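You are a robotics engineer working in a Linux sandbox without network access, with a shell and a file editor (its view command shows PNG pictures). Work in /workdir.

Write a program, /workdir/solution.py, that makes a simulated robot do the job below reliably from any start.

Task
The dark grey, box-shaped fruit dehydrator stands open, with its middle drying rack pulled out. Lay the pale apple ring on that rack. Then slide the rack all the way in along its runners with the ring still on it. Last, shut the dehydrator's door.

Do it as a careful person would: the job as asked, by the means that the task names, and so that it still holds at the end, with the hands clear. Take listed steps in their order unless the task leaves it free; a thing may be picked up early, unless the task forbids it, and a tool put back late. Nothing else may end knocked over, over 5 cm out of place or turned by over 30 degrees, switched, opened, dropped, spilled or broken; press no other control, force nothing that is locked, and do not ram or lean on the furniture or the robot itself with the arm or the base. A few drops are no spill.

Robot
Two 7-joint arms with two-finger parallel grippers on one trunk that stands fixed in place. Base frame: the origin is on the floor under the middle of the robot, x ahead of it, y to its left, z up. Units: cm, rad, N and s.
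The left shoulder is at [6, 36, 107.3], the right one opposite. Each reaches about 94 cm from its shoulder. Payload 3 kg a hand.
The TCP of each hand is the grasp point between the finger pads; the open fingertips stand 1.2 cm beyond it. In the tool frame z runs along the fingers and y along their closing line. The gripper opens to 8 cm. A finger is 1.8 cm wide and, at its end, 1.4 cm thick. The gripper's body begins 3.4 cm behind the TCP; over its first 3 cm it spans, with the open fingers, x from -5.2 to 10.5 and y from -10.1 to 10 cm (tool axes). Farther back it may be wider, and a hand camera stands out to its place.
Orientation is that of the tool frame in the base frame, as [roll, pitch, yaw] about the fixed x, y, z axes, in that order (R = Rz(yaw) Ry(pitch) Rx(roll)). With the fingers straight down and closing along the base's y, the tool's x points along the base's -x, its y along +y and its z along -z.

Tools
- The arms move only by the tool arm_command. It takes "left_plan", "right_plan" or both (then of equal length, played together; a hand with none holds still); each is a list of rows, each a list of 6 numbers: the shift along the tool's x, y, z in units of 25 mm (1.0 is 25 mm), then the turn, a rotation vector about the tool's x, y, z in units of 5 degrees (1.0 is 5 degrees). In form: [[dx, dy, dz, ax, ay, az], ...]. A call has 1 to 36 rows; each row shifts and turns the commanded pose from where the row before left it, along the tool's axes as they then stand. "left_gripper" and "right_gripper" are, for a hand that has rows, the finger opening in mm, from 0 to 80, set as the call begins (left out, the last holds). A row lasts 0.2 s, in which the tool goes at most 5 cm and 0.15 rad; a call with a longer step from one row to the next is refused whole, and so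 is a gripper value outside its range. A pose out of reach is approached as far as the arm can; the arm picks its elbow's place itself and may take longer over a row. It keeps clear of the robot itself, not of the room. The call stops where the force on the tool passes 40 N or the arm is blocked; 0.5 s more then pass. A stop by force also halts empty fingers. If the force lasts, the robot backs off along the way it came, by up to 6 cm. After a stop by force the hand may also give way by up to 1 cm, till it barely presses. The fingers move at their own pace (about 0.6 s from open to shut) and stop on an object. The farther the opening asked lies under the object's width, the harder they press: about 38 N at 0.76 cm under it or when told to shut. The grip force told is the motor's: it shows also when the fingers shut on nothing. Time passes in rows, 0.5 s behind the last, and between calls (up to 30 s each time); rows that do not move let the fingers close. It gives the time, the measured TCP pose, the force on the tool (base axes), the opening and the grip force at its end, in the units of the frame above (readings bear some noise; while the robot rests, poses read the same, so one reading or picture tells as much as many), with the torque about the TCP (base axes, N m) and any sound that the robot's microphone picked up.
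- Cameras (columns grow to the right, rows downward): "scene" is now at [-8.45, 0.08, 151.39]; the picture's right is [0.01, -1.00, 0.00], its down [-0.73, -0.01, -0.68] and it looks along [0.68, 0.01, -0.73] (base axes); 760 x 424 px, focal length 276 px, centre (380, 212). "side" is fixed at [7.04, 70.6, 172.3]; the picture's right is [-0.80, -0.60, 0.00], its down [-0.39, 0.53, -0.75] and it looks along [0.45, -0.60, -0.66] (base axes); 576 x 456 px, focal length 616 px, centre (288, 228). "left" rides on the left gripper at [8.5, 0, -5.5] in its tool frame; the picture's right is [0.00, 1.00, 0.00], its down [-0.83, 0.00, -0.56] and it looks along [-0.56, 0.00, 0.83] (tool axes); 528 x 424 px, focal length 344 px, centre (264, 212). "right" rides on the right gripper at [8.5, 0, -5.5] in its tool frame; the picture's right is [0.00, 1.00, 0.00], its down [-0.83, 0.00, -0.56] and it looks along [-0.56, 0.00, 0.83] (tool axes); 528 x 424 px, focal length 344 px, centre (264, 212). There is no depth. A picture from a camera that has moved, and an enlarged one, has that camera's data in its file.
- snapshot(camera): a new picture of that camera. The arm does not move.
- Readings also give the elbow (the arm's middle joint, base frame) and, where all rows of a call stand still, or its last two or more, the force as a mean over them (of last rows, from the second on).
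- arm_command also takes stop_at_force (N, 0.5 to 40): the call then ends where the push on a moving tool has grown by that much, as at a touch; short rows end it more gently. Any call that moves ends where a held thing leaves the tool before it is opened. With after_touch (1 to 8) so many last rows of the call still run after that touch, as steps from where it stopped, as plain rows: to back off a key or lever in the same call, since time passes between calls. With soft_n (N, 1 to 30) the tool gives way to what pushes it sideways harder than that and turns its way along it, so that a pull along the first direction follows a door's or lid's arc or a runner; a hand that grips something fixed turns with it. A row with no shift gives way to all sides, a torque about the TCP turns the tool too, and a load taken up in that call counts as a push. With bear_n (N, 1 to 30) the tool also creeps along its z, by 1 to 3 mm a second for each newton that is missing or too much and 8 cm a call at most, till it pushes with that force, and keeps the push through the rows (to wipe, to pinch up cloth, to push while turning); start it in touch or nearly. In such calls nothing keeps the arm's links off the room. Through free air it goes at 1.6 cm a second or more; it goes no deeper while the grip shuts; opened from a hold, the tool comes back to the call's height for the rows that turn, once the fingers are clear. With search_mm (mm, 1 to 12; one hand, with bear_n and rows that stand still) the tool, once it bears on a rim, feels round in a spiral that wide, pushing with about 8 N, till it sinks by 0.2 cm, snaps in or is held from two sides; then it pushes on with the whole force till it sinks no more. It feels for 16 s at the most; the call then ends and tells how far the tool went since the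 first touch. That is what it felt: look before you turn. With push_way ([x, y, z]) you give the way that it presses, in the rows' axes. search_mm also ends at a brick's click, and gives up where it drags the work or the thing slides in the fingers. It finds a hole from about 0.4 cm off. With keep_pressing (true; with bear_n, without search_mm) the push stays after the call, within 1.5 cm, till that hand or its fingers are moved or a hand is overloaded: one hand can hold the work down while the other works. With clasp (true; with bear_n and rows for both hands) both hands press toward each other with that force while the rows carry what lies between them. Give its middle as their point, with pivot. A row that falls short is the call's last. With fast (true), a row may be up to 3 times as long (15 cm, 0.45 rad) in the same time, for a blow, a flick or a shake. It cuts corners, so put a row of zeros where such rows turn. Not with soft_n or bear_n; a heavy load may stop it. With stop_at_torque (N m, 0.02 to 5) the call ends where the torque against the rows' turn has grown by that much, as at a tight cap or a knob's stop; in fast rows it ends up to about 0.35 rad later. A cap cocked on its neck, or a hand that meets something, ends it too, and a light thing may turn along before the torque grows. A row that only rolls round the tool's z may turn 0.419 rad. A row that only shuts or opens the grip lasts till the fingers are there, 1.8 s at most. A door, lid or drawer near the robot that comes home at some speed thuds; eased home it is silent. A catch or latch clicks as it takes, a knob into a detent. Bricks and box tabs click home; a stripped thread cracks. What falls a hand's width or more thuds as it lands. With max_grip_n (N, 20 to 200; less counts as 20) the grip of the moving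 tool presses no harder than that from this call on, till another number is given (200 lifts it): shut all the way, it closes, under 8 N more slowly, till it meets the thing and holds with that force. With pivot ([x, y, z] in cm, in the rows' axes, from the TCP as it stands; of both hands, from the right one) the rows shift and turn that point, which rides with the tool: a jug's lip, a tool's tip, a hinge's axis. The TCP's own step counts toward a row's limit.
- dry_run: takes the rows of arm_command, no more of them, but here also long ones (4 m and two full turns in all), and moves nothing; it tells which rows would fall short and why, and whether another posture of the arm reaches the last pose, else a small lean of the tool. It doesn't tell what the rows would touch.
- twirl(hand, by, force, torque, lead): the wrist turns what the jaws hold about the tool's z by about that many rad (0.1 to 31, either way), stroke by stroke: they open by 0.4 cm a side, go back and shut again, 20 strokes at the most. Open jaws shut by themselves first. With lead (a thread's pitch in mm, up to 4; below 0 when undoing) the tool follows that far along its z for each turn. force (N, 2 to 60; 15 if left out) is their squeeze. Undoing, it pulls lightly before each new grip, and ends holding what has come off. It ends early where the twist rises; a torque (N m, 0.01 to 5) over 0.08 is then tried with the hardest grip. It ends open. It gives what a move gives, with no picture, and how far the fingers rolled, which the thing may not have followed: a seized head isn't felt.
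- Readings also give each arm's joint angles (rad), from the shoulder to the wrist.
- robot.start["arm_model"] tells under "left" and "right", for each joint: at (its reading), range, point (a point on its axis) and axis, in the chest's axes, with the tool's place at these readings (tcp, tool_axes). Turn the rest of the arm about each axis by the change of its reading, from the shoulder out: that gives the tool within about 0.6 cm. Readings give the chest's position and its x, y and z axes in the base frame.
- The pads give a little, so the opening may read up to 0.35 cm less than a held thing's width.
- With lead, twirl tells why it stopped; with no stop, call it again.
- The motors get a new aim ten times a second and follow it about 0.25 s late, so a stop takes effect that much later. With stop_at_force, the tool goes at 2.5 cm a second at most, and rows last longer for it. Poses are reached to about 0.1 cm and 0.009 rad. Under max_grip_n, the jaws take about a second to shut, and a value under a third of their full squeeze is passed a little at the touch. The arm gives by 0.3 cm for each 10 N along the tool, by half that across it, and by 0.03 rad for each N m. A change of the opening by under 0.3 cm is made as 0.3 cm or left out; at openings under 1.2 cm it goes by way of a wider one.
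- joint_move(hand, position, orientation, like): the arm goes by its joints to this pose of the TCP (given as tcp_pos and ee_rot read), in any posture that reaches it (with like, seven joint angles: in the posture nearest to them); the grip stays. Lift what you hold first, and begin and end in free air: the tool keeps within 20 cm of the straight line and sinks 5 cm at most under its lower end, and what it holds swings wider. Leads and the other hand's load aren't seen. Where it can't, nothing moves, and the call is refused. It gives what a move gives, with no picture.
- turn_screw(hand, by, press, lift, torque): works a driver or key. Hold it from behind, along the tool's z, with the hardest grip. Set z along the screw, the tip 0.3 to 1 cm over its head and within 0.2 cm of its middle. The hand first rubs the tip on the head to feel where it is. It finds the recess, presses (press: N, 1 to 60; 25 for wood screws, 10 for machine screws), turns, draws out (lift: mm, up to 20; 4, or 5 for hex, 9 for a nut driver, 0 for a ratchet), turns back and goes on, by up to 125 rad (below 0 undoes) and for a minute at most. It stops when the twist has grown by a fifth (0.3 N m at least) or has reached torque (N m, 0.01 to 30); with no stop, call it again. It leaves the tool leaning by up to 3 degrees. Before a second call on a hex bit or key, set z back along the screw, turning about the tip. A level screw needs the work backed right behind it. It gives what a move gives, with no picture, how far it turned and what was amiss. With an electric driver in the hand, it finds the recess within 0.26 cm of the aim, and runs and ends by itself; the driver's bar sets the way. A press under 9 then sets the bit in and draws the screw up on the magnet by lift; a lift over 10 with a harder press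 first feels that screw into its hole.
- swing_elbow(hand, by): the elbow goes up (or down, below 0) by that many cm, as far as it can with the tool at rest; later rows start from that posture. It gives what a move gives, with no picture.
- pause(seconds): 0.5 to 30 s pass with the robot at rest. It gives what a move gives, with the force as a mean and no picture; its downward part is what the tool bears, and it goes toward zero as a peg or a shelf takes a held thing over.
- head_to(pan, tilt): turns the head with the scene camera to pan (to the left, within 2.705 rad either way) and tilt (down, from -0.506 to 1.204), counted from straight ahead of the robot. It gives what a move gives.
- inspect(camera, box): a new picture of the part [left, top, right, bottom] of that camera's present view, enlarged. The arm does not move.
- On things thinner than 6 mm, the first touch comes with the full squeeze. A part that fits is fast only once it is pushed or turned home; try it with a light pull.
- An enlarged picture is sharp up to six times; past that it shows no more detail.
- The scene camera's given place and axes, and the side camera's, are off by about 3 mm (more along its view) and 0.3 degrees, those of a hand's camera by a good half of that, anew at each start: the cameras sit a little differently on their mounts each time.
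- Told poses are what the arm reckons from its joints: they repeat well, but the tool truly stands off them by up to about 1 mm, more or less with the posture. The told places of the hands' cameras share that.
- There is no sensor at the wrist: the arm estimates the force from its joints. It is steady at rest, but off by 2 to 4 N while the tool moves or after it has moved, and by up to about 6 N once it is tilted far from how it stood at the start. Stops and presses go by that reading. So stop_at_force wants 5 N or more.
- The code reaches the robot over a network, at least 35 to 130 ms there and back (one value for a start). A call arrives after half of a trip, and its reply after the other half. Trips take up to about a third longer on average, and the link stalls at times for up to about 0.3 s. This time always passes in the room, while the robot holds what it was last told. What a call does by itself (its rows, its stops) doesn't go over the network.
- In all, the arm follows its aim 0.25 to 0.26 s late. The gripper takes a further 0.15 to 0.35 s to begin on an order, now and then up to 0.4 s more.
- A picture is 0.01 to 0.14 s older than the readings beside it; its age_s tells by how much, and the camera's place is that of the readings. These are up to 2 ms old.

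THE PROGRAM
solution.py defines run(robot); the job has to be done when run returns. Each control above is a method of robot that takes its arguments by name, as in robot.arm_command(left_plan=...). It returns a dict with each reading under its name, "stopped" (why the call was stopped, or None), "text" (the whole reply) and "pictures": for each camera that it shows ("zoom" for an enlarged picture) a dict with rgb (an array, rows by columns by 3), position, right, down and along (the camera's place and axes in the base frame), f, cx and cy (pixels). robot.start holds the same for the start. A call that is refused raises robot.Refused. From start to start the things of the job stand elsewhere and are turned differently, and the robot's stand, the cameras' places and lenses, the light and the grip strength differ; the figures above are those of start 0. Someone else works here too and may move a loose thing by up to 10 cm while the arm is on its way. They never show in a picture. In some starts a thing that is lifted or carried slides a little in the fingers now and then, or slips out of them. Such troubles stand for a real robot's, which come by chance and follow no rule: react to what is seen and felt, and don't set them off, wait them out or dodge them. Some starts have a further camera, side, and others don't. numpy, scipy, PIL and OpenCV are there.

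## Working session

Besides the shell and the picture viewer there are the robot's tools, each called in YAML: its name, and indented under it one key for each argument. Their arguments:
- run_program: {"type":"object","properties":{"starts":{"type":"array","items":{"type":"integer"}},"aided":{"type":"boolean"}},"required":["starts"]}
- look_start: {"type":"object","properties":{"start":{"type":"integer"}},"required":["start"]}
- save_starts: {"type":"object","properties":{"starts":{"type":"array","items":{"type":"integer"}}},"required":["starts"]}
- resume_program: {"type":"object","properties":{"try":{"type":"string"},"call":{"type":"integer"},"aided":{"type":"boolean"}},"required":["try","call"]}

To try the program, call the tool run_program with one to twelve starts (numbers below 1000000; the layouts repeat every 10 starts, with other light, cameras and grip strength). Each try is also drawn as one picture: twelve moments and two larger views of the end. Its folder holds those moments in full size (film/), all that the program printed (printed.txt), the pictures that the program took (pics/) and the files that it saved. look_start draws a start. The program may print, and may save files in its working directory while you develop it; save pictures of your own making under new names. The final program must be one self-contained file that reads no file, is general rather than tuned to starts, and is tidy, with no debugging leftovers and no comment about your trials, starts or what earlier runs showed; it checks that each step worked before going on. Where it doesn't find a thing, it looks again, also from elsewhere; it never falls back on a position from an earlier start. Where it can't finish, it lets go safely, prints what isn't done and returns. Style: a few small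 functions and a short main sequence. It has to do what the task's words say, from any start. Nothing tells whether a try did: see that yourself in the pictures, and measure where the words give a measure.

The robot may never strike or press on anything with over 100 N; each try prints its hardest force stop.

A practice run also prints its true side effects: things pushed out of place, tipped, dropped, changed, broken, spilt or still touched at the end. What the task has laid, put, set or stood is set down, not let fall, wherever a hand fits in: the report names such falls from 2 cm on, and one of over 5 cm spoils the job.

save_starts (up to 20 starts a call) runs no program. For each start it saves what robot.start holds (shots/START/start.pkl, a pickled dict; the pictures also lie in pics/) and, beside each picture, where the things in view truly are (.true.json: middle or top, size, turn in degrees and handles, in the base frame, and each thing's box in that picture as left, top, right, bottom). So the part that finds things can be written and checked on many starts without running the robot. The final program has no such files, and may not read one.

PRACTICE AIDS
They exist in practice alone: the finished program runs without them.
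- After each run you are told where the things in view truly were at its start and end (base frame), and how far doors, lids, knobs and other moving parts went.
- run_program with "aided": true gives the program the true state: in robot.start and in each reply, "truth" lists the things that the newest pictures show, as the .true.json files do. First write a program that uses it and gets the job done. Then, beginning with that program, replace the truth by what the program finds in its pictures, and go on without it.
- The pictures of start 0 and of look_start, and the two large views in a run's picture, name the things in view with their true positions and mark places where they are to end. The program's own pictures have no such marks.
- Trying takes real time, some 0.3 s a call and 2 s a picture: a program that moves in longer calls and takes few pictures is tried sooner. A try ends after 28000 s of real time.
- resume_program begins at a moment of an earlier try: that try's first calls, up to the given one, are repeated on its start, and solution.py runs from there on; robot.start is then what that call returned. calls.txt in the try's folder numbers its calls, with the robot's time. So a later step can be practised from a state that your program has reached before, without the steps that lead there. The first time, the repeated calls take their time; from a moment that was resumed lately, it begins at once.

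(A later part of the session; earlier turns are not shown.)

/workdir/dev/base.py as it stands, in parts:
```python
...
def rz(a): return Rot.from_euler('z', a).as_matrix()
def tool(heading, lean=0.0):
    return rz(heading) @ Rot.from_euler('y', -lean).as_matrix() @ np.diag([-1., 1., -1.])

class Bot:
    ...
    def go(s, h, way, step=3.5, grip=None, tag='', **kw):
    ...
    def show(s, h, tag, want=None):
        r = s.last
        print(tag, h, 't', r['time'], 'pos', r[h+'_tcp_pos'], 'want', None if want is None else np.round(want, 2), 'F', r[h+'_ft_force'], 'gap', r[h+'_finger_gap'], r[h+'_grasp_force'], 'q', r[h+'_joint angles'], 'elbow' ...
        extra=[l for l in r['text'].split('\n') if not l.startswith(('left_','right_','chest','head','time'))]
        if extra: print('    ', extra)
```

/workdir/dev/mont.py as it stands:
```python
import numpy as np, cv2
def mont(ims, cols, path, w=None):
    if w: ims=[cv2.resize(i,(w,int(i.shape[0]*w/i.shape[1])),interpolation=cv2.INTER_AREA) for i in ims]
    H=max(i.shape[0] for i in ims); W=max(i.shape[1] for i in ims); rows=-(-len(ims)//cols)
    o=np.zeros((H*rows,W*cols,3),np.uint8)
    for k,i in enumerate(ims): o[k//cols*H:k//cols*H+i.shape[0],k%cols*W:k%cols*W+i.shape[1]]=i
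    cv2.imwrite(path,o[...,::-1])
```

View /workdir/pics/a.png

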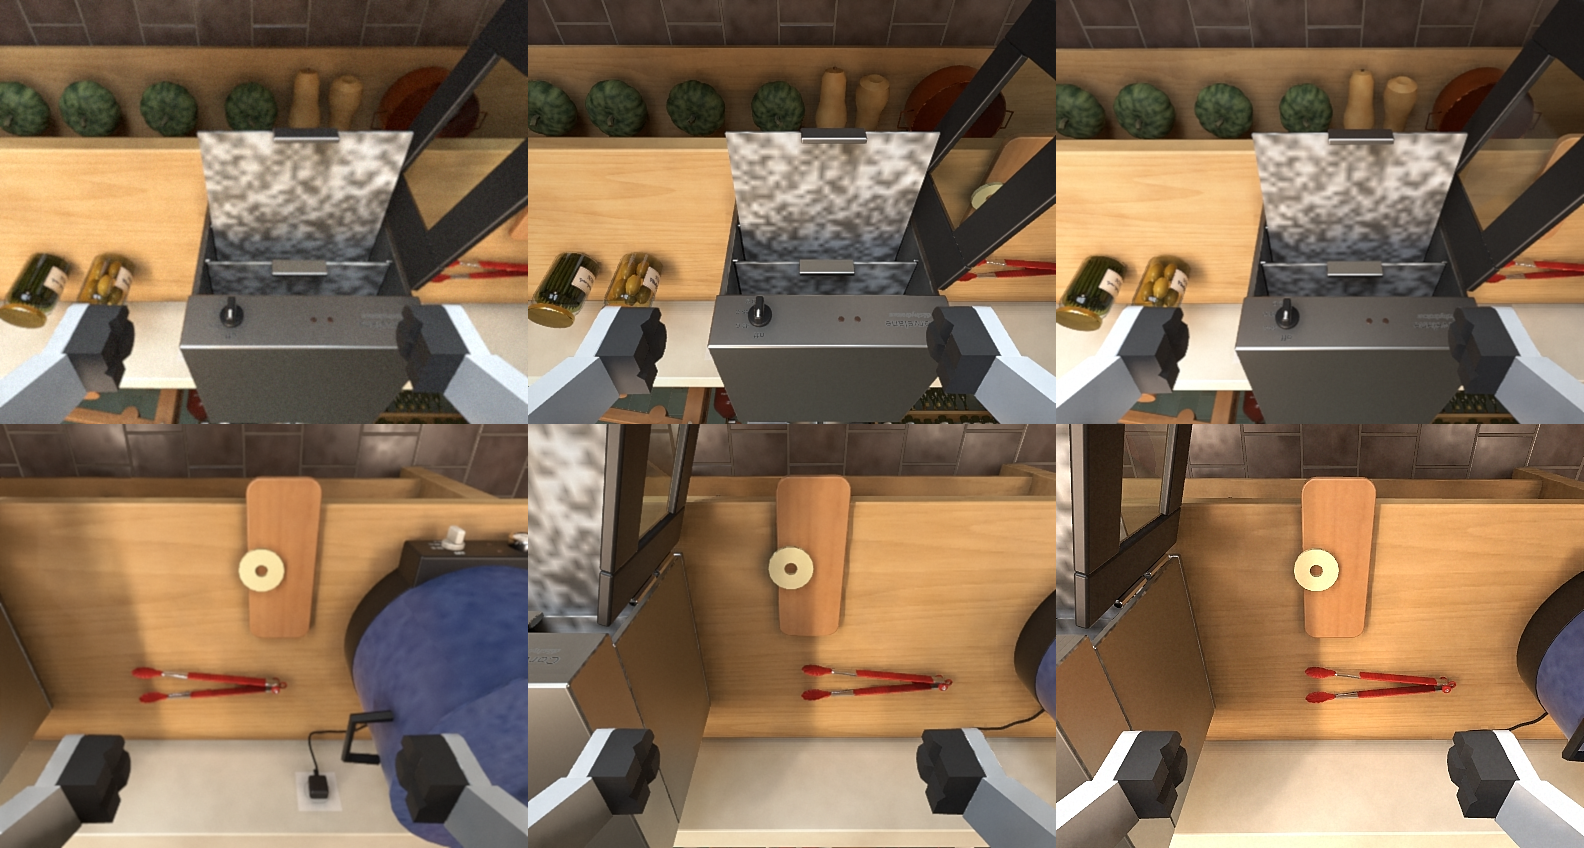

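View /workdir/pics/b.png

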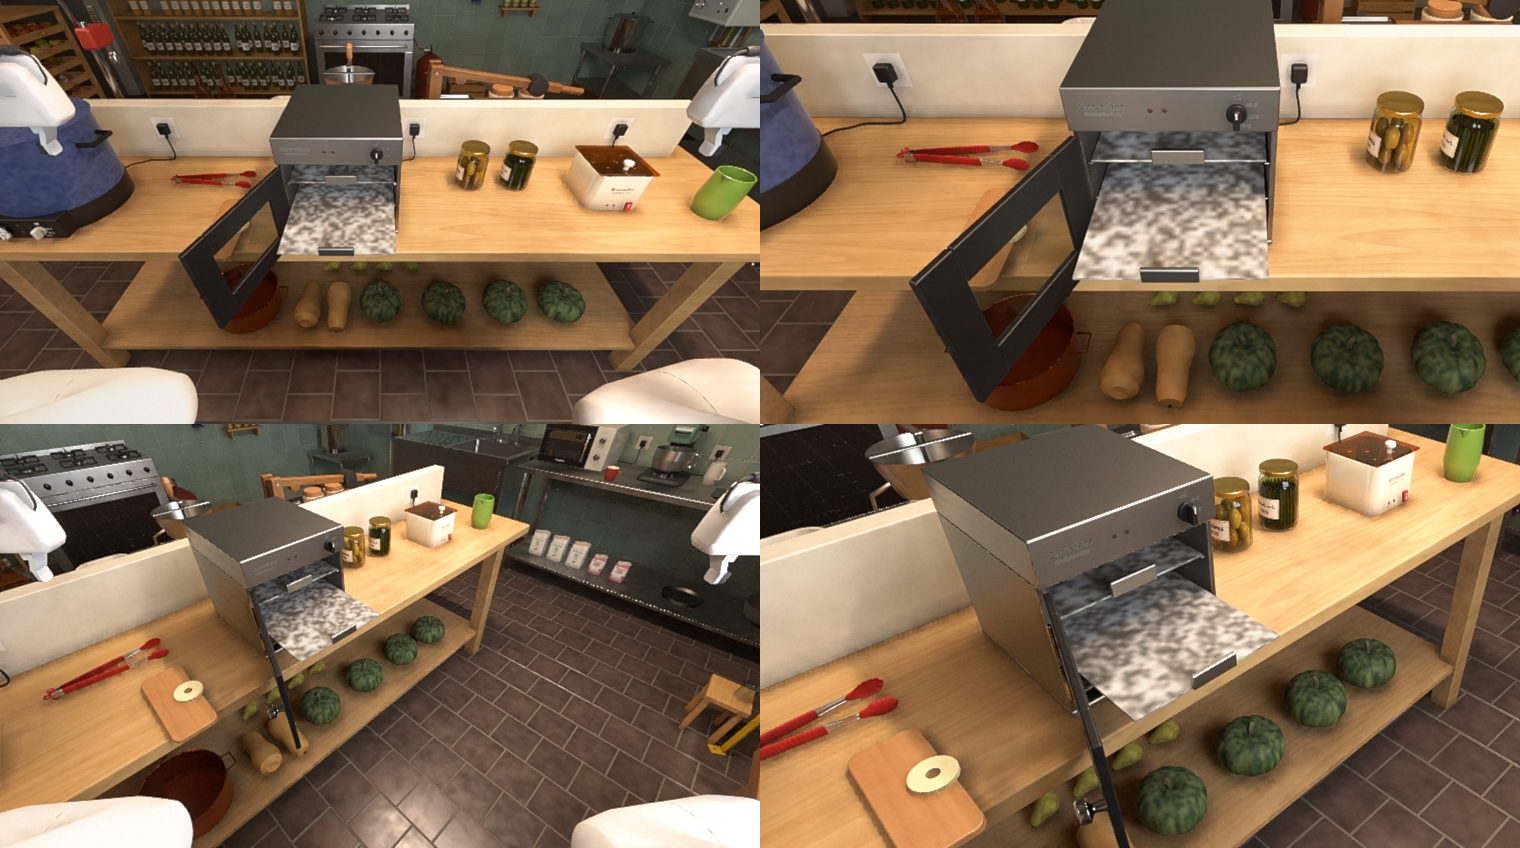

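```bash
cd /workdir; cat > dev/overlay.py <<'E'
import pickle,sys
sys.path.insert(0,'dev')
from mont import *
from base import rz
def project(c, P):
    d = np.asarray(P,float) - c['position']; zc = d @ c['along']
    return np.stack([c['cx'] + c['f']*(d @ c['right'])/zc, c['cy'] + c['f']*(d @ c['down'])/zc], -1)
def boxedges(lo,hi):
    import itertools
    C=np.array(list(itertools.product(*zip(lo,hi))),float)
    return np.array([[C[i],C[j]] for i in range(8) for j in range(i) if (C[i]!=C[j]).sum()==1])
def draw(c,E,s=2,crop=None):
    im=cv2.resize(c['rgb'],None,fx=s,fy=s,interpolation=cv2.INTER_CUBIC)
    for e in project(c,E):
        a,b=np.round((e*s-0.5)*16).astype(int)
        cv2.line(im,tuple(map(int,a)),tuple(map(int,b)),(0,255,0),1,cv2.LINE_AA,4)
    return im
if __name__=='__main__':
    P=[pickle.load(open(f'runs/003_start{i}/pics.pkl','rb')) for i in range(10)]
    door=boxedges((0,-30,86.4),(1.4,0,109.6))@rz(-np.radians(110)).T+[0,15,0]
    E=np.concatenate([boxedges((0,-15,109.9),(33.5,15,117)),boxedges((-15.2,-13,96.4),(11,13,96.39)),boxedges((-15.9,-4,96.4),(-15.5,4,98.8)),door])
    ims=[]
    for i,k in ((0,'front'),(6,'front'),(0,'zoom'),(6,'zoom')):
        t=P[i]['truth']; im=draw(P[i][k],E@rz(t['yaw']).T+t['O'],2)
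        ims.append(im[:,256:] if k=='front' else im[:,350:1150])
    mont(ims,2,'pics/a.png')
E
python3 dev/overlay.py
```

```text
(no output)
```

View /workdir/pics/a.png

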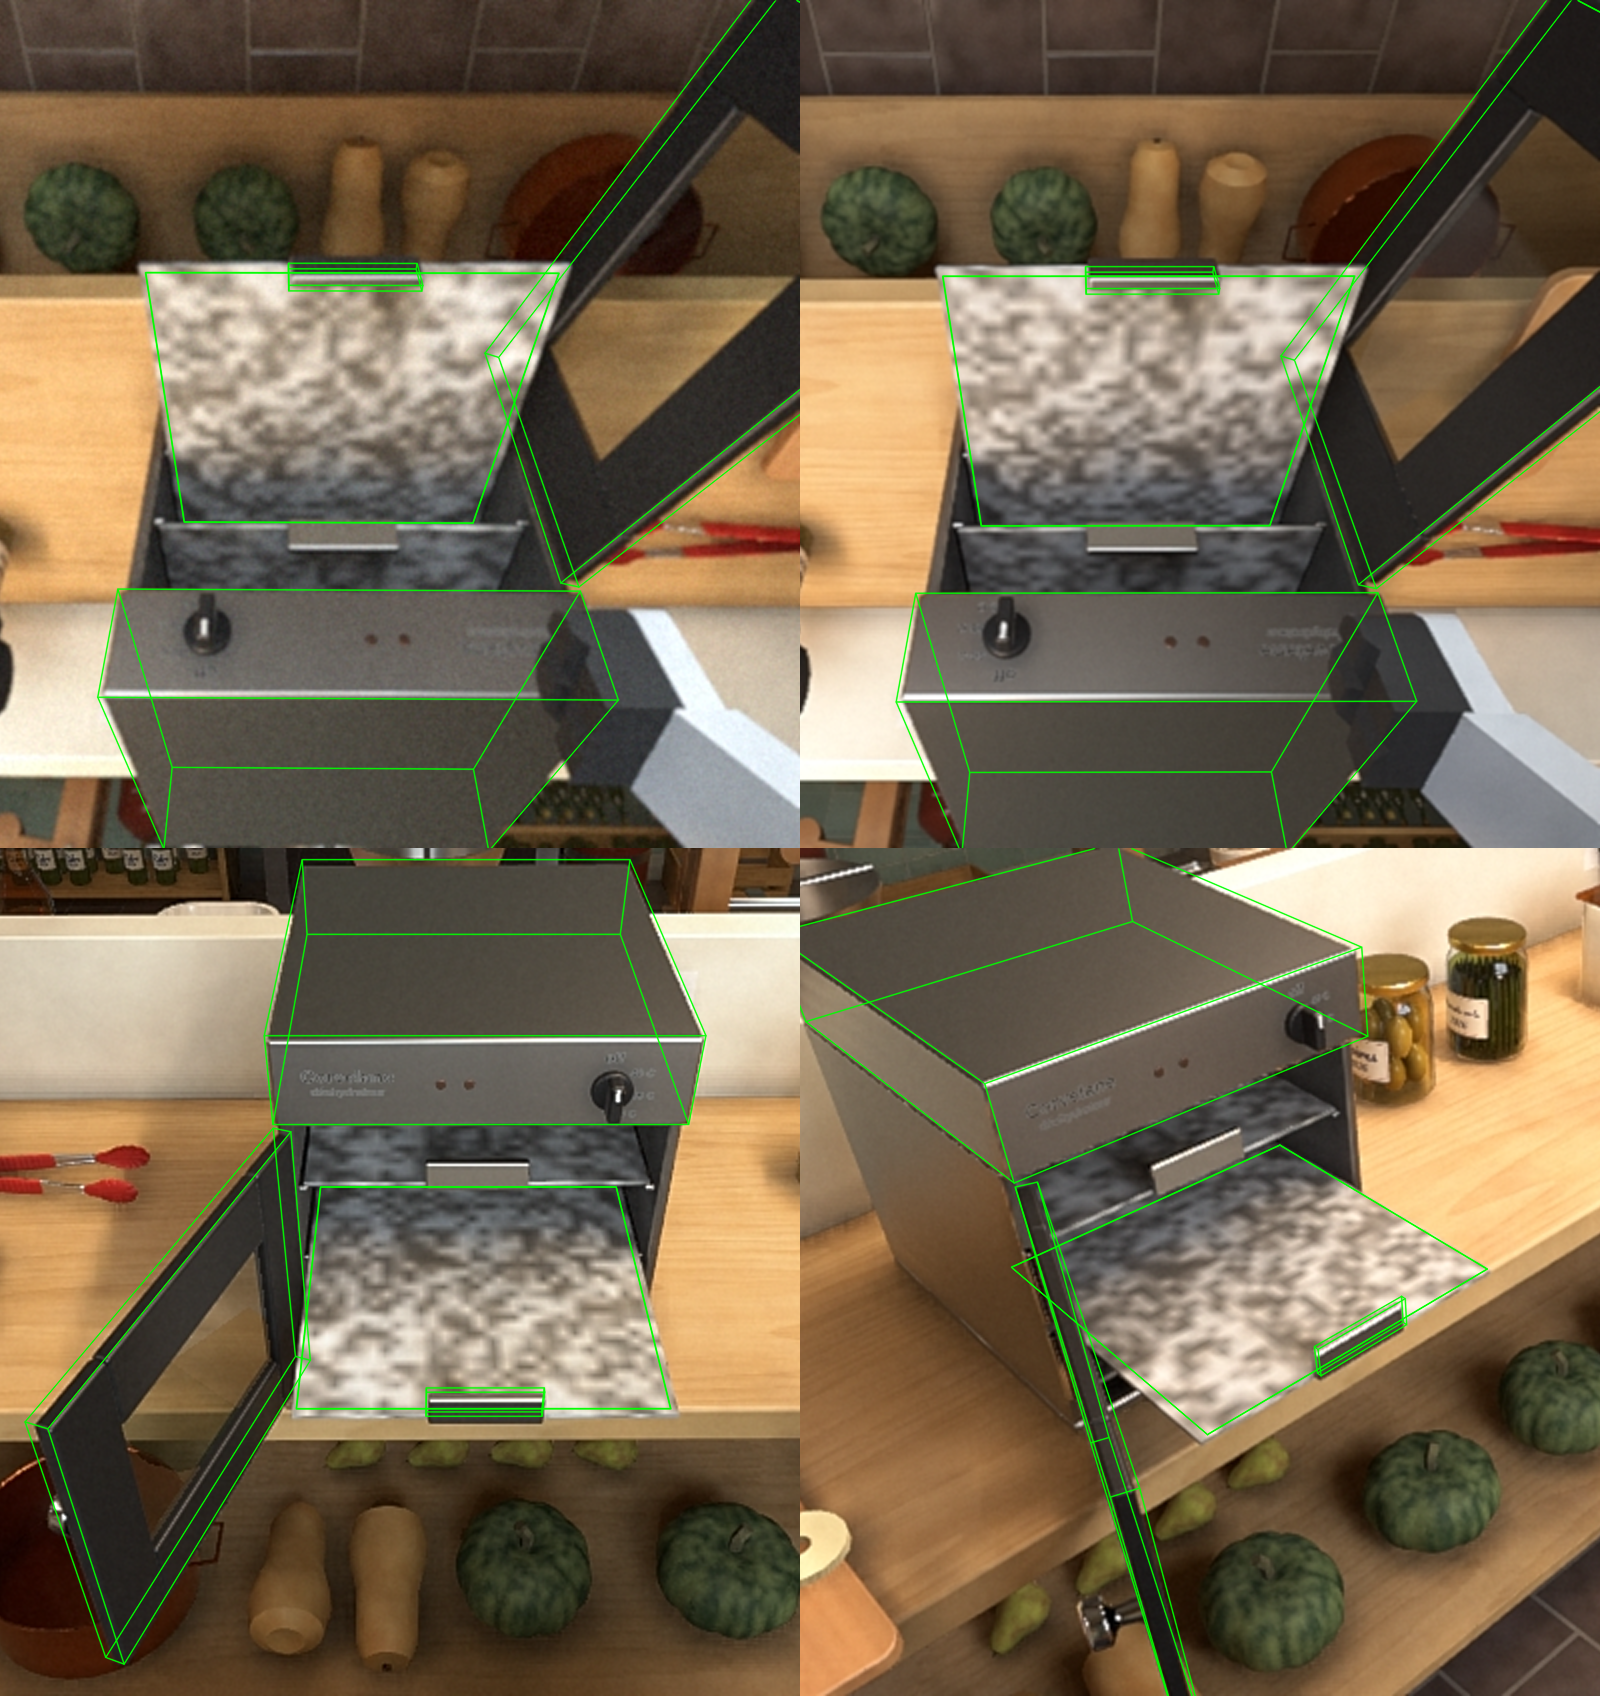

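```bash
cd /workdir; cat > dev/kin.py <<'E'
import numpy as np, pickle
from scipy.spatial.transform import Rotation as Rot
class Arm:
    def __init__(s, start, hand):
        m = start['arm_model'][hand]; C = np.array(start['chest axes']).T; o = np.array(start['chest position'])
        s.at = np.array(m['at']); s.range = np.array(m['range'])
        s.point = np.array(m['point']) @ C.T + o; s.axis = np.array(m['axis']) @ C.T
        s.axis /= np.linalg.norm(s.axis, axis=1)[:, None]
        s.tcp = C @ m['tcp'] + o; s.R = C @ np.array(m['tool_axes']).T
    def fk(s, q):
        R, t = np.eye(3), np.zeros(3); P = []; A = []
        for i in range(7):
            P.append(R @ s.point[i] + t); A.append(R @ s.axis[i])
            T = Rot.from_rotvec(s.axis[i]*(q[i]-s.at[i])).as_matrix()
            t = t + R @ (s.point[i] - T @ s.point[i]); R = R @ T
        return R @ s.tcp + t, R @ s.R, np.array(P), np.array(A)
    def step(s, q, p, R, W=np.ones(7)):
        for _ in range(3):
            x, S, P, A = s.fk(q)
            J = np.r_[np.cross(A, x-P).T/100, A.T]*W
            e = np.r_[(p-x)/100, Rot.from_matrix(R @ S.T).as_rotvec()]
            q = q + W*(J.T @ np.linalg.solve(J @ J.T + 1e-5*np.eye(6), e))
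        return q
if __name__ == '__main__':
    st = pickle.load(open('shots/0/start.pkl', 'rb')); log = pickle.load(open('runs/002_start0/log.pkl', 'rb'))
    for h in ('left', 'right'):
        a = Arm(st, h); prev = st
        for tag, r in log:
            q = np.array(prev[h+'_joint angles']); p0 = np.array(prev[h+'_tcp_pos']); p1 = np.array(r[h+'_tcp_pos'])
            R0 = Rot.from_euler('xyz', prev[h+'_ee_rot']); R1 = Rot.from_euler('xyz', r[h+'_ee_rot']); prev = r
            if np.linalg.norm(p1-p0) < 3: continue
            for t in np.linspace(0, 1, 30): q = a.step(q, p0+(p1-p0)*t, (R0*Rot.from_rotvec((R0.inv()*R1).as_rotvec()*t)).as_matrix())
            print(h, tag, np.round(q-r[h+'_joint angles'], 2), np.round(a.fk(q)[2][3]-r[h+'_elbow'], 1), 'fk err', np.round(np.linalg.norm(a.fk(r[h+'_joint angles'])[0]-p1),2))
E
python3 dev/kin.py
cat > dev/a3.py <<'E'
def run(robot):
    b = Bot(robot); yaw=0; O=np.array([58.5,-5,0]); u=np.array([1.,0,0]); v=np.array([0,1.,0]); z=np.array([0,0,1.])
    def D(ang, r, off, h):
        return O+15*v+rz(yaw-np.radians(ang))@np.array([-off,-r,0])+h*z, tool(yaw-np.radians(ang), np.radians(35))
    robot.inspect(camera='scene', box=[300, 80, 480, 200])
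    p,R=D(110,25,6,118)
    b.go('left',[(p,R)],grip=0,tag='above')
    b.go('left',[D(110,25,6,107.5)],tag='beside')
    for a0,a1,step in ((110,80,1),(80,40,1),(40,12,1),(12,6,.3),(6,3,.2),(3,-4,.15)):
        r=b.go('left',[D(a,25,1.3,107.5) for a in np.linspace(a0,a1,6)[1:]],step=step,stop_at_force=15,tag='swing')
        print('   door', [t['now'] for t in r['truth'] if 'door' in t['name']])
        robot.snapshot(camera='scene')
        print('   door', [t['now'] for t in robot.snapshot(camera='side')['truth'] if 'door' in t['name']])
    b.go('left',[D(0,25,8,110)],tag='back')
    b.go('left',[(np.array([32,50,130.]),tool(0))],tag='park')
    robot.inspect(camera='scene', box=[300, 80, 480, 200])
E
sed -i "s/if not l.startswith(('left_','right_','chest','head','time'))/if not l.startswith(('left_','right_','chest','head','time','left joints','right joints','stopped in'))/" dev/base.py
cat dev/base.py dev/a3.py > solution.py
```

```text
left above ring [-0. -0.  0.  0.  0.  0.  0.] [-0.   0.   0.1] fk err 0.06
left near ring [ 0. -0. -0.  0. -0.  0.  0.] [ 0.  -0.1 -0. ] fk err 0.06
left touch [ 0. -0. -0.  0.  0.  0. -0.] [-0.  0. -0.] fk err 0.06
left lift [ 0.  0. -0.  0. -0. -0.  0.] [ 0.   0.  -0.1] fk err 0.02
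left up [-0.  0.  0. -0.  0.  0. -0.] [-0. -0. -0.] fk err 0.03
left over [-0.  0.  0. -0.  0.  0. -0.] [ 0. -0. -0.] fk err 0.04
left down [-0. -0.  0.  0. -0. -0.  0.] [ 0.   0.1 -0.1] fk err 0.04
left up [-0. -0.  0.  0.  0. -0. -0.] [-0. -0.  0.] fk err 0.06
left away [ 0.01 -0.   -0.   -0.   -0.    0.    0.  ] [ 0.   0.  -0.1] fk err 0.09
right right away [-0.  0.  0.  0.  0. -0. -0.] [0.  0.1 0. ] fk err 0.03
right pre push [ 0.    0.01 -0.01  0.   -0.03 -0.    0.02] [ 0.1 -0.1  0.2] fk err 0.09
right pre push [ 0.   -0.   -0.   -0.   -0.01  0.    0.01] [ 0.  0. -0.] fk err 0.03
right push [-0.   -0.   -0.    0.   -0.01 -0.    0.01] [ 0.1  0.1 -0. ] fk err 0.08
right push [ 0.   -0.   -0.    0.   -0.02 -0.    0.01] [-0.1  0.  -0.1] fk err 0.05
right back [-0.   -0.   -0.01 -0.   -0.02 -0.    0.02] [ 0.1  0.  -0. ] fk err 0.04
right right away [ 0. -0.  0.  0.  0.  0.  0.] [-0.1 -0.  -0. ] fk err 0.07
```

resume_program:
  try: "runs/002_start0"
  call: 21
  aided: true

```text
start 0: the program ran to its end; ended at 90 s after 24 calls; force stops 0; side effects: none; picture: runs/004_start0/film.png
truly, at the start (base frame, cm): apple ring middle [62.0, 42.3, 87.7], turned 180.0 degrees; middle drying tray top [55.0, -5.0, 96.4], turned -180.0 degrees; middle drying tray middle [56.3, -5.0, 96.2], slid to 18.0 (shut 0.0, open 20.0); dehydrator door middle [43.9, 14.5, 98.0], turned to 110.0 degrees (shut 0.0, open 110.0); dehydrator dial middle [57.4, -14.0, 113.2], turned to 0.0 degrees (shut 0.0, open 150.0); apple ring board middle [62.0, 45.3, 86.7], turned 180.0 degrees; top drying tray middle [74.3, -5.0, 103.2], slid to 0.0 (shut 0.0, open 20.0); fruit dehydrator middle [75.2, -5.0, 101.5], turned -90.0 degrees
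truly, at the end (base frame, cm): apple ring middle [67.6, -5.0, 96.7], turned -176.0 degrees; middle drying tray middle [74.4, -5.1, 96.2], slid to 0.0 (shut 0.0, open 20.0); dehydrator door middle [57.7, -5.3, 98.0], turned to 6.0 degrees (shut 0.0, open 110.0); dehydrator dial middle [57.5, -14.1, 113.2], turned to 3.9 degrees (shut 0.0, open 150.0)
truly, parts that move: middle drying tray slides from 0 (shut) to 200 (open) mm: 180 at the start, -0 to 180 on the way, 0 at the end; dehydrator door turns from 0 (shut) to 110 (open) degrees: 110 at the start, 6 to 110 on the way, 6 at the end; dehydrator dial turns from 0 (shut) to 150 (open) degrees: 0 at the start, 0 to 3.9 on the way, 3.9 at the end; top drying tray slides from 0 (shut) to 200 (open) mm: 0 at the start, 0 to 0 on the way, 0 at the end; steriliser thermostat turns from 0 (shut) to 160 (open) degrees: 0 at the start, 0 to 0 on the way, 0 at the end; bottom drying tray slides from 0 (shut) to 200 (open) mm: 0 at the start, 0 to 0 on the way, 0 at the end
above left t 54.6 pos [37.05, 24.19, 117.99] want [ 37.06  24.19 118.  ] F [-0.8, 2.3, 1.2] gap 0.0 29.5 q [0.763, -0.813, -0.552, 2.489, 0.222, 1.382, -1.599] elbow [-4.1, 51.61, 134.11]   []
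beside left t 55.8 pos [37.06, 24.22, 107.47] want [ 37.06  24.19 107.5 ] F [1.1, -1.0, 2.1] gap 0.0 29.4 q [0.766, -0.761, -0.648, 2.702, 0.199, 1.147, -1.731] elbow [-2.79, 51.39, 134.69]   []
swing left t 63.6 pos [33.56, 6.93, 107.48] want [ 33.65   6.94 107.5 ] F [-1.0, 2.9, 0.9] gap 0.0 29.6 q [0.897, -0.677, -0.152, 2.85, 0.541, 0.52, -1.059] elbow [-1.41, 47.32, 137.0]   []
   door [80.2]
   door [80.1]
swing left t 71.4 pos [41.56, -8.27, 107.48] want [ 41.43  -8.32 107.5 ] F [1.3, 1.9, 0.9] gap 0.0 29.4 q [0.188, -0.171, 0.707, 2.447, -0.079, 0.227, 0.297] elbow [5.79, 30.6, 139.47]   []
   door [40.0]
   door [40.0]
swing left t 77.1 pos [52.07, -14.24, 107.45] want [ 52.03 -14.18 107.5 ] F [-1.1, 2.8, 0.8] gap 0.0 29.3 q [0.126, 0.314, 0.822, 1.897, -0.955, 0.745, 1.297] elbow [20.22, 28.12, 135.61]   []
   door [12.0]
   door [12.0]
swing left t 79.9 pos [54.37, -14.7, 107.53] want [ 54.59 -14.73 107.5 ] F [-8.0, 3.5, 1.6] gap 0.0 29.9 q [0.188, 0.377, 0.771, 1.803, -1.004, 0.824, 1.388] elbow [21.8, 27.1, 134.49]   []
   door [6.8]
   door [6.8]
swing left t 82.0 pos [54.53, -14.83, 107.56] want [ 55.89 -14.9  107.5 ] F [-6.4, 3.7, 0.9] gap 0.0 28.9 q [0.211, 0.384, 0.757, 1.789, -1.016, 0.845, 1.422] elbow [21.82, 26.79, 134.41] STOP stopped in row 7 (left hand): the force on the tool changed by as much as was asked; the commanded pose now lies on the row's line, as far along as the tool got []
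   door [6.1]
   door [6.1]
swing left t 84.2 pos [54.65, -14.91, 107.57] want [ 58.95 -15.03 107.5 ] F [-4.6, 2.1, 0.5] gap 0.0 29.5 q [0.229, 0.387, 0.744, 1.78, -1.028, 0.859, 1.449] elbow [21.78, 26.6, 134.3] STOP stopped in row 7 (left hand): the force on the tool changed by as much as was asked; the commanded pose now lies on the row's line, as far along as the tool got []
   door [6.0]
   door [6.0]
back left t 85.4 pos [50.72, -14.94, 109.92] want [ 50.5 -15.  110. ] F [0.3, 1.1, 1.8] gap 0.0 29.8 q [0.227, 0.3, 0.791, 1.813, -0.899, 0.937, 1.443] elbow [19.21, 26.9, 135.81]   []
park left t 90.3 pos [31.48, 49.83, 130.28] want [ 32.  50. 130.] F [-0.7, 0.2, 0.7] gap 0.0 29.0 q [0.061, -0.831, -0.297, 2.147, -0.222, 1.792, -0.185] elbow [-11.92, 39.48, 134.4]   []
```

```bash
cd /workdir; ls runs/004_start0/pics | grep png | tr '\n' ' '; python3 -c "
import sys,glob
sys.path.insert(0,'dev')
from mont import *
f=sorted(glob.glob('runs/004_start0/pics/*side.png')); z=sorted(glob.glob('runs/004_start0/pics/*zoom.png'))
mont([cv2.imread(x)[...,::-1] for x in [f[-5],f[-1]]+z[-2:]],2,'pics/a.png')
"
```

```text
030_zoom.png 036_scene.png 037_side.png 040_scene.png 041_side.png 044_scene.png 045_side.png 047_scene.png 048_side.png 050_scene.png 051_side.png 053_scene.png 054_side.png 058_zoom.png 
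```

View /workdir/pics/a.png

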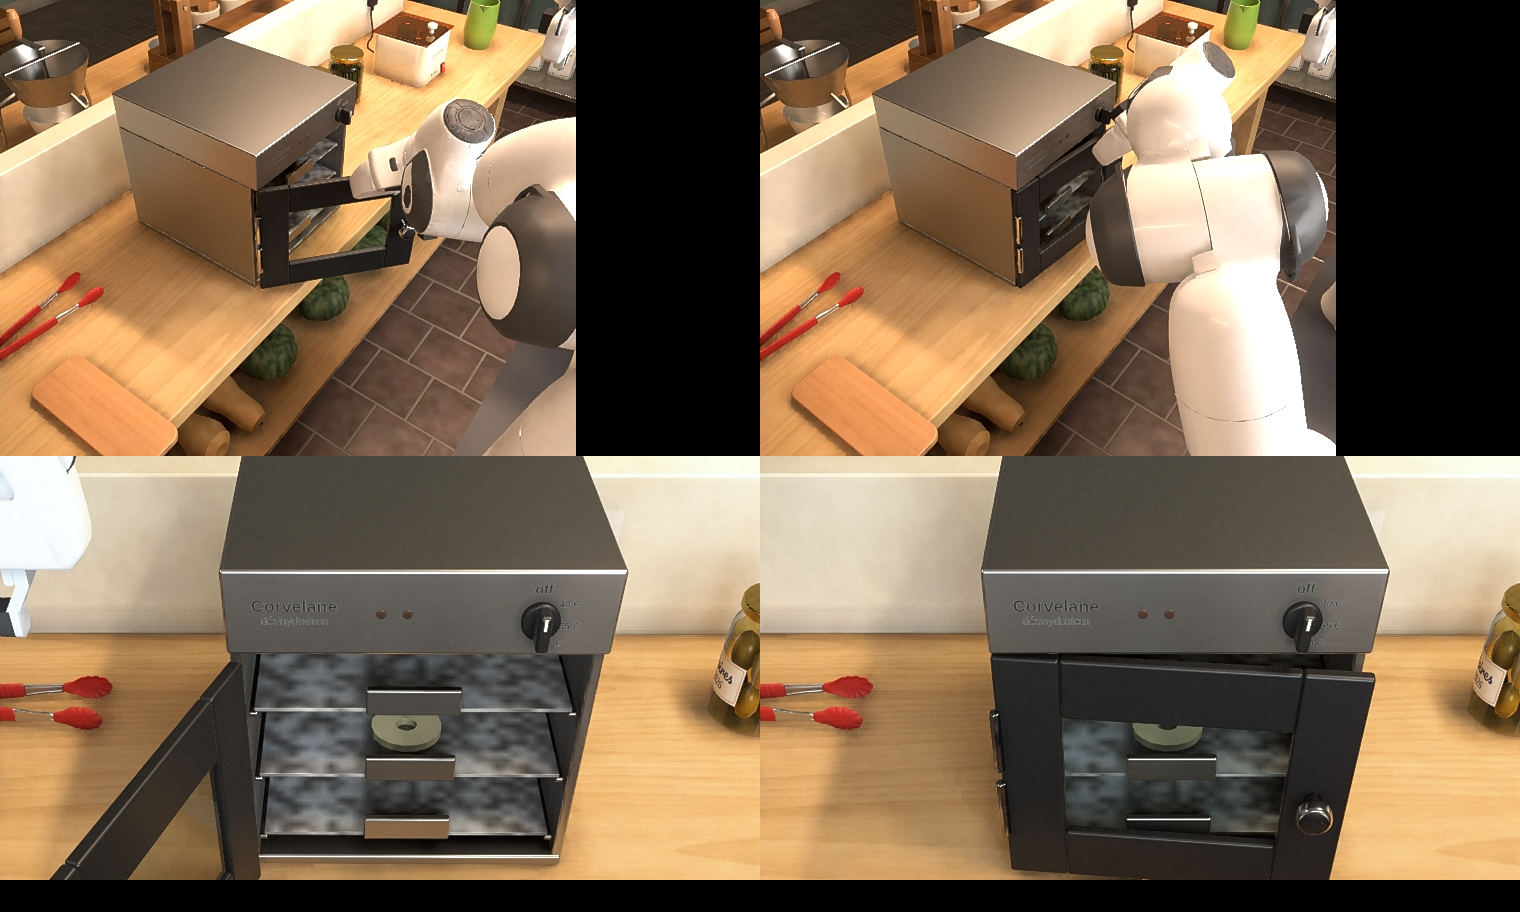

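```bash
cd /workdir; cat > dev/p1_head.py <<'E'
"""Lay the apple ring on the dehydrator's middle rack, slide the rack in and shut the door.

Lengths are in cm, angles in rad. The dehydrator's own frame has its origin at the foot of
the middle of its front, with x into it, y to its left and z up. Its state is the vector
(x, y, z, yaw, how far the rack is out, how far the door is open).
"""
from itertools import product

import cv2
import numpy as np
from scipy.spatial.transform import Rotation

OUT, SWING = 4, 5
UP = np.array([0.0, 0.0, 1.0])

# The dehydrator as boxes: (what the box moves with, low corner, high corner).
PARTS = {
    "head": ("body", (0, -15, 24), (33.5, 15, 31)),
    "case": ("body", (1.5, -15, 0), (33.5, 15, 24)),
    "dial": ("body", (-2.8, -11, 25.2), (0, -7, 29.2)),
    "rack": ("rack", (2.3, -13.4, 10.1), (29, 13.4, 10.4)),
    "tab": ("rack", (2.0, -4, 10.3), (2.6, 4, 12.8)),
    "door": ("door", (0, -29.8, 0.4), (1.3, 0, 23.6)),
    "window": ("door", (0.6, -24.8, 5.4), (0.7, -5, 18.6)),
    "knob": ("door", (-3.4, -28.8, 9.9), (0, -25.2, 13.5)),
}
HINGE = np.array([0.0, 15.0, 0.0])
RACK_TOP, BOARD_TOP, DRYER_TOP = 10.4, 1.4, 31.0
RING_RADIUS, RING_HOLE, RING_THICK = 3.3, 0.9, 0.7


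class Trouble(Exception):
    """A step could not be done."""


# ---------------------------------------------------------------- geometry

def spin(points, angle):
    """Points (..., 3) turned about the vertical."""
    x, y, z = np.moveaxis(np.asarray(points, float), -1, 0)
    c, s = np.cos(angle), np.sin(angle)
    return np.stack(np.broadcast_arrays(c * x - s * y, s * x + c * y, z), -1)


def to_base(state, points, frame="body"):
    """Points of the body, the rack or the door in the base frame."""
    if frame == "rack":
        points = points - state[..., OUT, None] * [1, 0, 0]
    if frame == "door":
        points = spin(points, -state[..., SWING]) + HINGE
    return spin(points, state[..., 3]) + state[..., :3]


def to_part(state, points, frame="body"):
    """The inverse of to_base."""
    points = spin(points - state[..., :3], -state[..., 3])
    if frame == "rack":
        points = points + state[..., OUT, None] * [1, 0, 0]
    if frame == "door":
        points = spin(points - HINGE, state[..., SWING])
    return points


def grid(*axes):
    return np.array(list(product(*axes)), float)


def project(pic, points):
    rel = points - pic["position"]
    depth = np.maximum(rel @ pic["along"], 1e-3)
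    return np.stack([pic["cx"] + pic["f"] * (rel @ pic["right"]) / depth,
                     pic["cy"] + pic["f"] * (rel @ pic["down"]) / depth], -1)


def sample(image, pixels):
    """The image's values at pixels (..., 2); zero outside of it."""
    xy = np.clip(pixels - 0.5, -9, 9999).astype(np.float32).reshape(-1, pixels.shape[-2], 2)
    values = cv2.remap(image, xy, None, cv2.INTER_LINEAR)
    return values.reshape(pixels.shape[:-1] + image.shape[2:])


def lab(pic, blur):
    rgb = cv2.GaussianBlur(pic["rgb"].astype(np.float32) / 255, (0, 0), blur)
    return cv2.cvtColor(rgb, cv2.COLOR_RGB2Lab)


def pixels_per_cm(pic, point):
    return pic["f"] / max((point - pic["position"]) @ pic["along"], 5.0)


def climb(score, guess, spread, rounds):
    """Cross-entropy search for the highest score near a guess."""
    rng, mix = np.random.default_rng(0), np.diag(np.asarray(spread, float))
    for _ in range(rounds):
        trials = guess + rng.standard_normal((300, len(mix))) @ mix
        best = trials[np.argsort(-score(trials))[:30]]
        guess = best.mean(0)
        mix = np.linalg.qr(np.vstack([(best - guess) / 6, 0.5 * mix]), "r")
    return guess

E
cat > dev/p2_dryer.py <<'E'

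# ---------------------------------------------------------------- seeing the dehydrator

def gradient_tensor(image):
    """Per pixel: the sums over the channels of gx*gx, gx*gy and gy*gy."""
    gy, gx = np.gradient(np.atleast_3d(image), axis=(0, 1))
    return np.dstack([(gx * gx).sum(2), (gx * gy).sum(2), (gy * gy).sum(2)])


def rough_states(pic, count=4):
    """States that put the speckled rack and the dark body where the picture has such things."""
    colour = lab(pic, 0.8)
    xx, xy, yy = cv2.split(cv2.GaussianBlur(gradient_tensor(colour[..., 0]), (0, 0), 3))
    rough = np.sqrt(np.maximum((xx + yy) / 2 - np.hypot((xx - yy) / 2, xy), 0))
    colour = lab(pic, 2)
    grey = np.clip((22 - np.hypot(colour[..., 1], colour[..., 2])) / 10, 0, 1)
    speckled = grey * np.clip(rough / 1.2 - 0.4, 0, 1) * np.clip(colour[..., 0] / 15 - 1.5, 0, 1)
    dark = grey * np.clip((55 - colour[..., 0]) / 15, 0, 1) * np.clip(1.5 - rough, 0, 1)
    rack = grid(np.linspace(-13, 2, 4), np.linspace(-11, 11, 5), [RACK_TOP])
    around = np.r_[grid([-20], np.linspace(-12, 12, 5), [RACK_TOP]), grid([-12, -5], [-18, 18], [RACK_TOP])]
    top = grid([3, 16, 30], np.linspace(-12, 12, 4), [DRYER_TOP])
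    states = grid(np.arange(35, 105, 2.5), np.arange(-65, 66, 2.5), [74, 80, 86, 92, 98],
                  np.radians(np.arange(-70, 71, 10)), [18], [np.radians(110)])

    def cover(image, points):
        return np.concatenate([sample(image, project(pic, to_base(part[:, None], points))).mean(1)
                               for part in np.array_split(states, 20)])
    score = 2 * cover(speckled, rack) - cover(speckled, around) + cover(dark, top)
    found = []
    for _ in range(count):
        found.append(states[score.argmax()])
        score[np.linalg.norm((states - found[-1])[:, :4] * [1, 1, 0.7, 25], axis=1) < 9] = -9
    return found


def hidden(state, points, eye):
    """Which points the dehydrator's solid parts hide from the eye."""
    blocked = np.zeros(len(points), bool)
    for frame, low, high in (PARTS[name] for name in ("head", "case", "rack", "door")):
        start = to_part(state, points, frame)
        way = to_part(state, eye, frame) - start + 1e-9
        way /= np.linalg.norm(way, axis=1, keepdims=True)
        hits = (np.array([low, high])[:, None] - start) / way
        enter, leave = hits.min(0).max(1), hits.max(0).min(1)
        blocked |= (leave > enter + 0.05) & (leave > 2.0)
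    return blocked


def outline(state, pic):
    """For each frame, short pieces (n, 2, 3) of its parts' silhouettes that the camera sees."""
    pieces = {"body": [], "rack": [], "door": []}
    for name in ("head", "case", "rack", "tab", "door", "window"):
        frame, *bounds = PARTS[name]
        eye = to_part(state, pic["position"], frame)
        facing = [eye < bounds[0], eye > bounds[1]]
        for k, a, b in product(range(3), (0, 1), (0, 1)):
            i, j = (k + 1) % 3, (k + 2) % 3
            if facing[a][i] != facing[b][j]:
                for along in np.arange(bounds[0][k] + 0.7, bounds[1][k] - 0.7, 1.0):
                    piece = np.zeros((2, 3))
                    piece[:, i], piece[:, j], piece[:, k] = bounds[a][i], bounds[b][j], (along, along + 0.1)
                    pieces[frame].append(piece)
    for frame, found in pieces.items():
        found = np.array(found)
        points = to_base(state, found[:, 0], frame)
        inside = sample(np.ones(pic["rgb"].shape[:2], np.float32), project(pic, points)) > 0.5
        pieces[frame] = found[inside & ~hidden(state, points, pic["position"])]
    return pieces


def edge_scorer(state, pics, blur):
    """A function that tells how well the outlines of states near this one lie on edges (0 to 1)."""
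    views = []
    for pic in pics:
        sigma = max(blur * pixels_per_cm(pic, to_base(state, 15 * UP)), 0.8)
        views.append((pic, gradient_tensor(lab(pic, sigma)) * sigma ** 2, outline(state, pic)))

    def score(states, frames=("body", "rack", "door")):
        votes = [np.zeros((len(states), 1))]
        for (pic, tensor, pieces), frame in product(views, frames):
            if len(pieces[frame]):
                ends = project(pic, to_base(states[:, None, None], pieces[frame], frame))
                way = ends[:, :, 1] - ends[:, :, 0]
                u, v = np.moveaxis(way / (np.linalg.norm(way, axis=2, keepdims=True) + 1e-9), 2, 0)
                xx, xy, yy = np.moveaxis(sample(tensor, ends[:, :, 0]), 2, 0)
                across = np.sqrt(np.abs(v * v * xx - 2 * u * v * xy + u * u * yy))
                along = np.sqrt(np.abs(u * u * xx + 2 * u * v * xy + v * v * yy))
                votes.append(np.maximum(across - 2 * along, 0) / (across + 4))
        return np.hstack(votes).mean(1)
    return score


def fit_dryer(state, pics, spread):
    """The state near this one whose outline fits the pictures best, and how well it does."""
    for blur, share in ((1.0, 1.0), (0.45, 0.35), (0.2, 0.12)):
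        score = edge_scorer(state, pics, blur)
        state = climb(score, state, np.multiply(spread, share), 9)
    return state, score(state[None])[0]

E
cat > dev/t_dryer.py <<'E'
import pickle,sys,json,time
sys.path.insert(0,'dev')
exec(open('dev/p1_head.py').read()+open('dev/p2_dryer.py').read())
from mont import mont
P=[pickle.load(open(f'runs/003_start{i}/pics.pkl','rb')) for i in range(10)]
def true(i): t=P[i%10]['truth']; return np.array([*t['O'][:2],86,t['yaw'],18,np.radians(110)])
def err(s,i): return np.round((s-true(i))*[1,1,1,57.3,1,57.3],1)
def draw(s,pic):
    im=pic['rgb'].copy()
    for f,p in outline(s,pic).items():
        for x,y in project(pic,to_base(s,p[:,0],f)): cv2.circle(im,(int(x),int(y)),1,(0,255,0),-1)
    return im
if __name__=='__main__':
    np.set_printoptions(suppress=True,linewidth=200)
    ims=[]
    for i in range(10):
        t=time.time(); c=rough_states(P[i]['wide']); t1=time.time()
        fits=[fit_dryer(s,[P[i]['wide']],[2,2,2,.08,.5,.08]) for s in c]
        s,q=max(fits,key=lambda f:f[1]); t2=time.time()
        s2,q2=fit_dryer(s,[P[i]['zoom'],P[i]['front']],[1,1,1,.03,.5,.03])
        print(i,'rough',err(c[0],i)[:4],np.round([f[1] for f in fits],2),'wide',err(s,i),'both',err(s2,i),round(q2,2),'t %.1f %.1f %.1f'%(t1-t,t2-t1,time.time()-t2))
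        if i in(0,6): ims+=[draw(s2,P[i]['zoom']),draw(s2,P[i]['front'])]
    mont(ims,2,'pics/a.png')
E
python3 dev/t_dryer.py
```

```text
0 rough [  9.   0. -12.   0.] [0.38 0.4  0.28 0.23] wide [ 0.4  0.  -0.7 -0.1  1.8 -0.7] both [ 0.1  0.1 -0.4  0.   0.2 -0.8] 0.36 t 0.4 3.0 1.4
1 rough [  1.5   0.    0.  -10. ] [0.35 0.35 0.35 0.21] wide [ 0.4 -0.1 -0.2 -0.   1.2 -0.8] both [ 0.2 -0.1  0.   0.1  0.2 -0.6] 0.35 t 0.2 2.8 1.3
2 rough [ 4.  0. -6.  0.] [0.39 0.39 0.29 0.39] wide [-0.4  0.3 -1.1 -0.1  0.  -0.4] both [-0.4  0.4 -0.7 -0.   0.1 -0.6] 0.35 t 0.2 3.0 1.4
3 rough [ 14.   0. -12.   0.] [0.26 0.35 0.23 0.35] wide [ 0.2  0.  -0.  -0.3  0.3 -1.4] both [ 0.4 -0.   0.1 -0.4  0.2 -0.5] 0.37 t 0.2 2.9 1.3
4 rough [-1.  0.  0.  0.] [0.4  0.37 0.24 0.39] wide [ 0.4 -0.  -0.2 -0.4  1.6 -1.3] both [ 0.5 -0.1 -0.1 -0.5  0.3 -0.6] 0.37 t 0.2 3.0 1.4
5 rough [1.5 0.  0.  0. ] [0.4 0.4 0.4 0.4] wide [ 0.7 -0.1  0.1 -0.1  0.1 -1.4] both [ 1.3  0.1 -0.4 -0.2  0.3 -0.4] 0.34 t 0.2 3.1 1.5
6 rough [ 5.4  2.3 -6.  -5. ] [0.31 0.21 0.21 0.31] wide [ 1.   0.8 -0.6 -0.2  1.  -0.6] both [ 0.2  0.5 -0.2 -0.3  0.5 -0.7] 0.33 t 0.3 3.1 1.4
7 rough [ 6.5  0.  -6.   0. ] [0.37 0.17 0.34 0.32] wide [ 1.1 -0.2 -0.8 -0.1  1.5 -0.9] both [ 1.  -0.2 -0.6 -0.2  0.3 -0.7] 0.35 t 0.2 3.1 1.5
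8 rough [ 15.4   1.9 -12.   -5. ] [0.26 0.29 0.19 0.28] wide [ 1.5  0.5 -1.  -0.   2.3 -0.4] both [-0.2  0.  -0.1 -0.4  0.1 -0.9] 0.31 t 0.3 3.1 1.5
9 rough [ 16.5  -5.  -12.    0. ] [0.28 0.35 0.33 0.35] wide [ 0.3 -0.3 -0.8 -0.6  0.5 -0.6] both [-0.5 -0.  -0.4 -0.5  0.3 -1. ] 0.32 t 0.3 3.0 1.5
```

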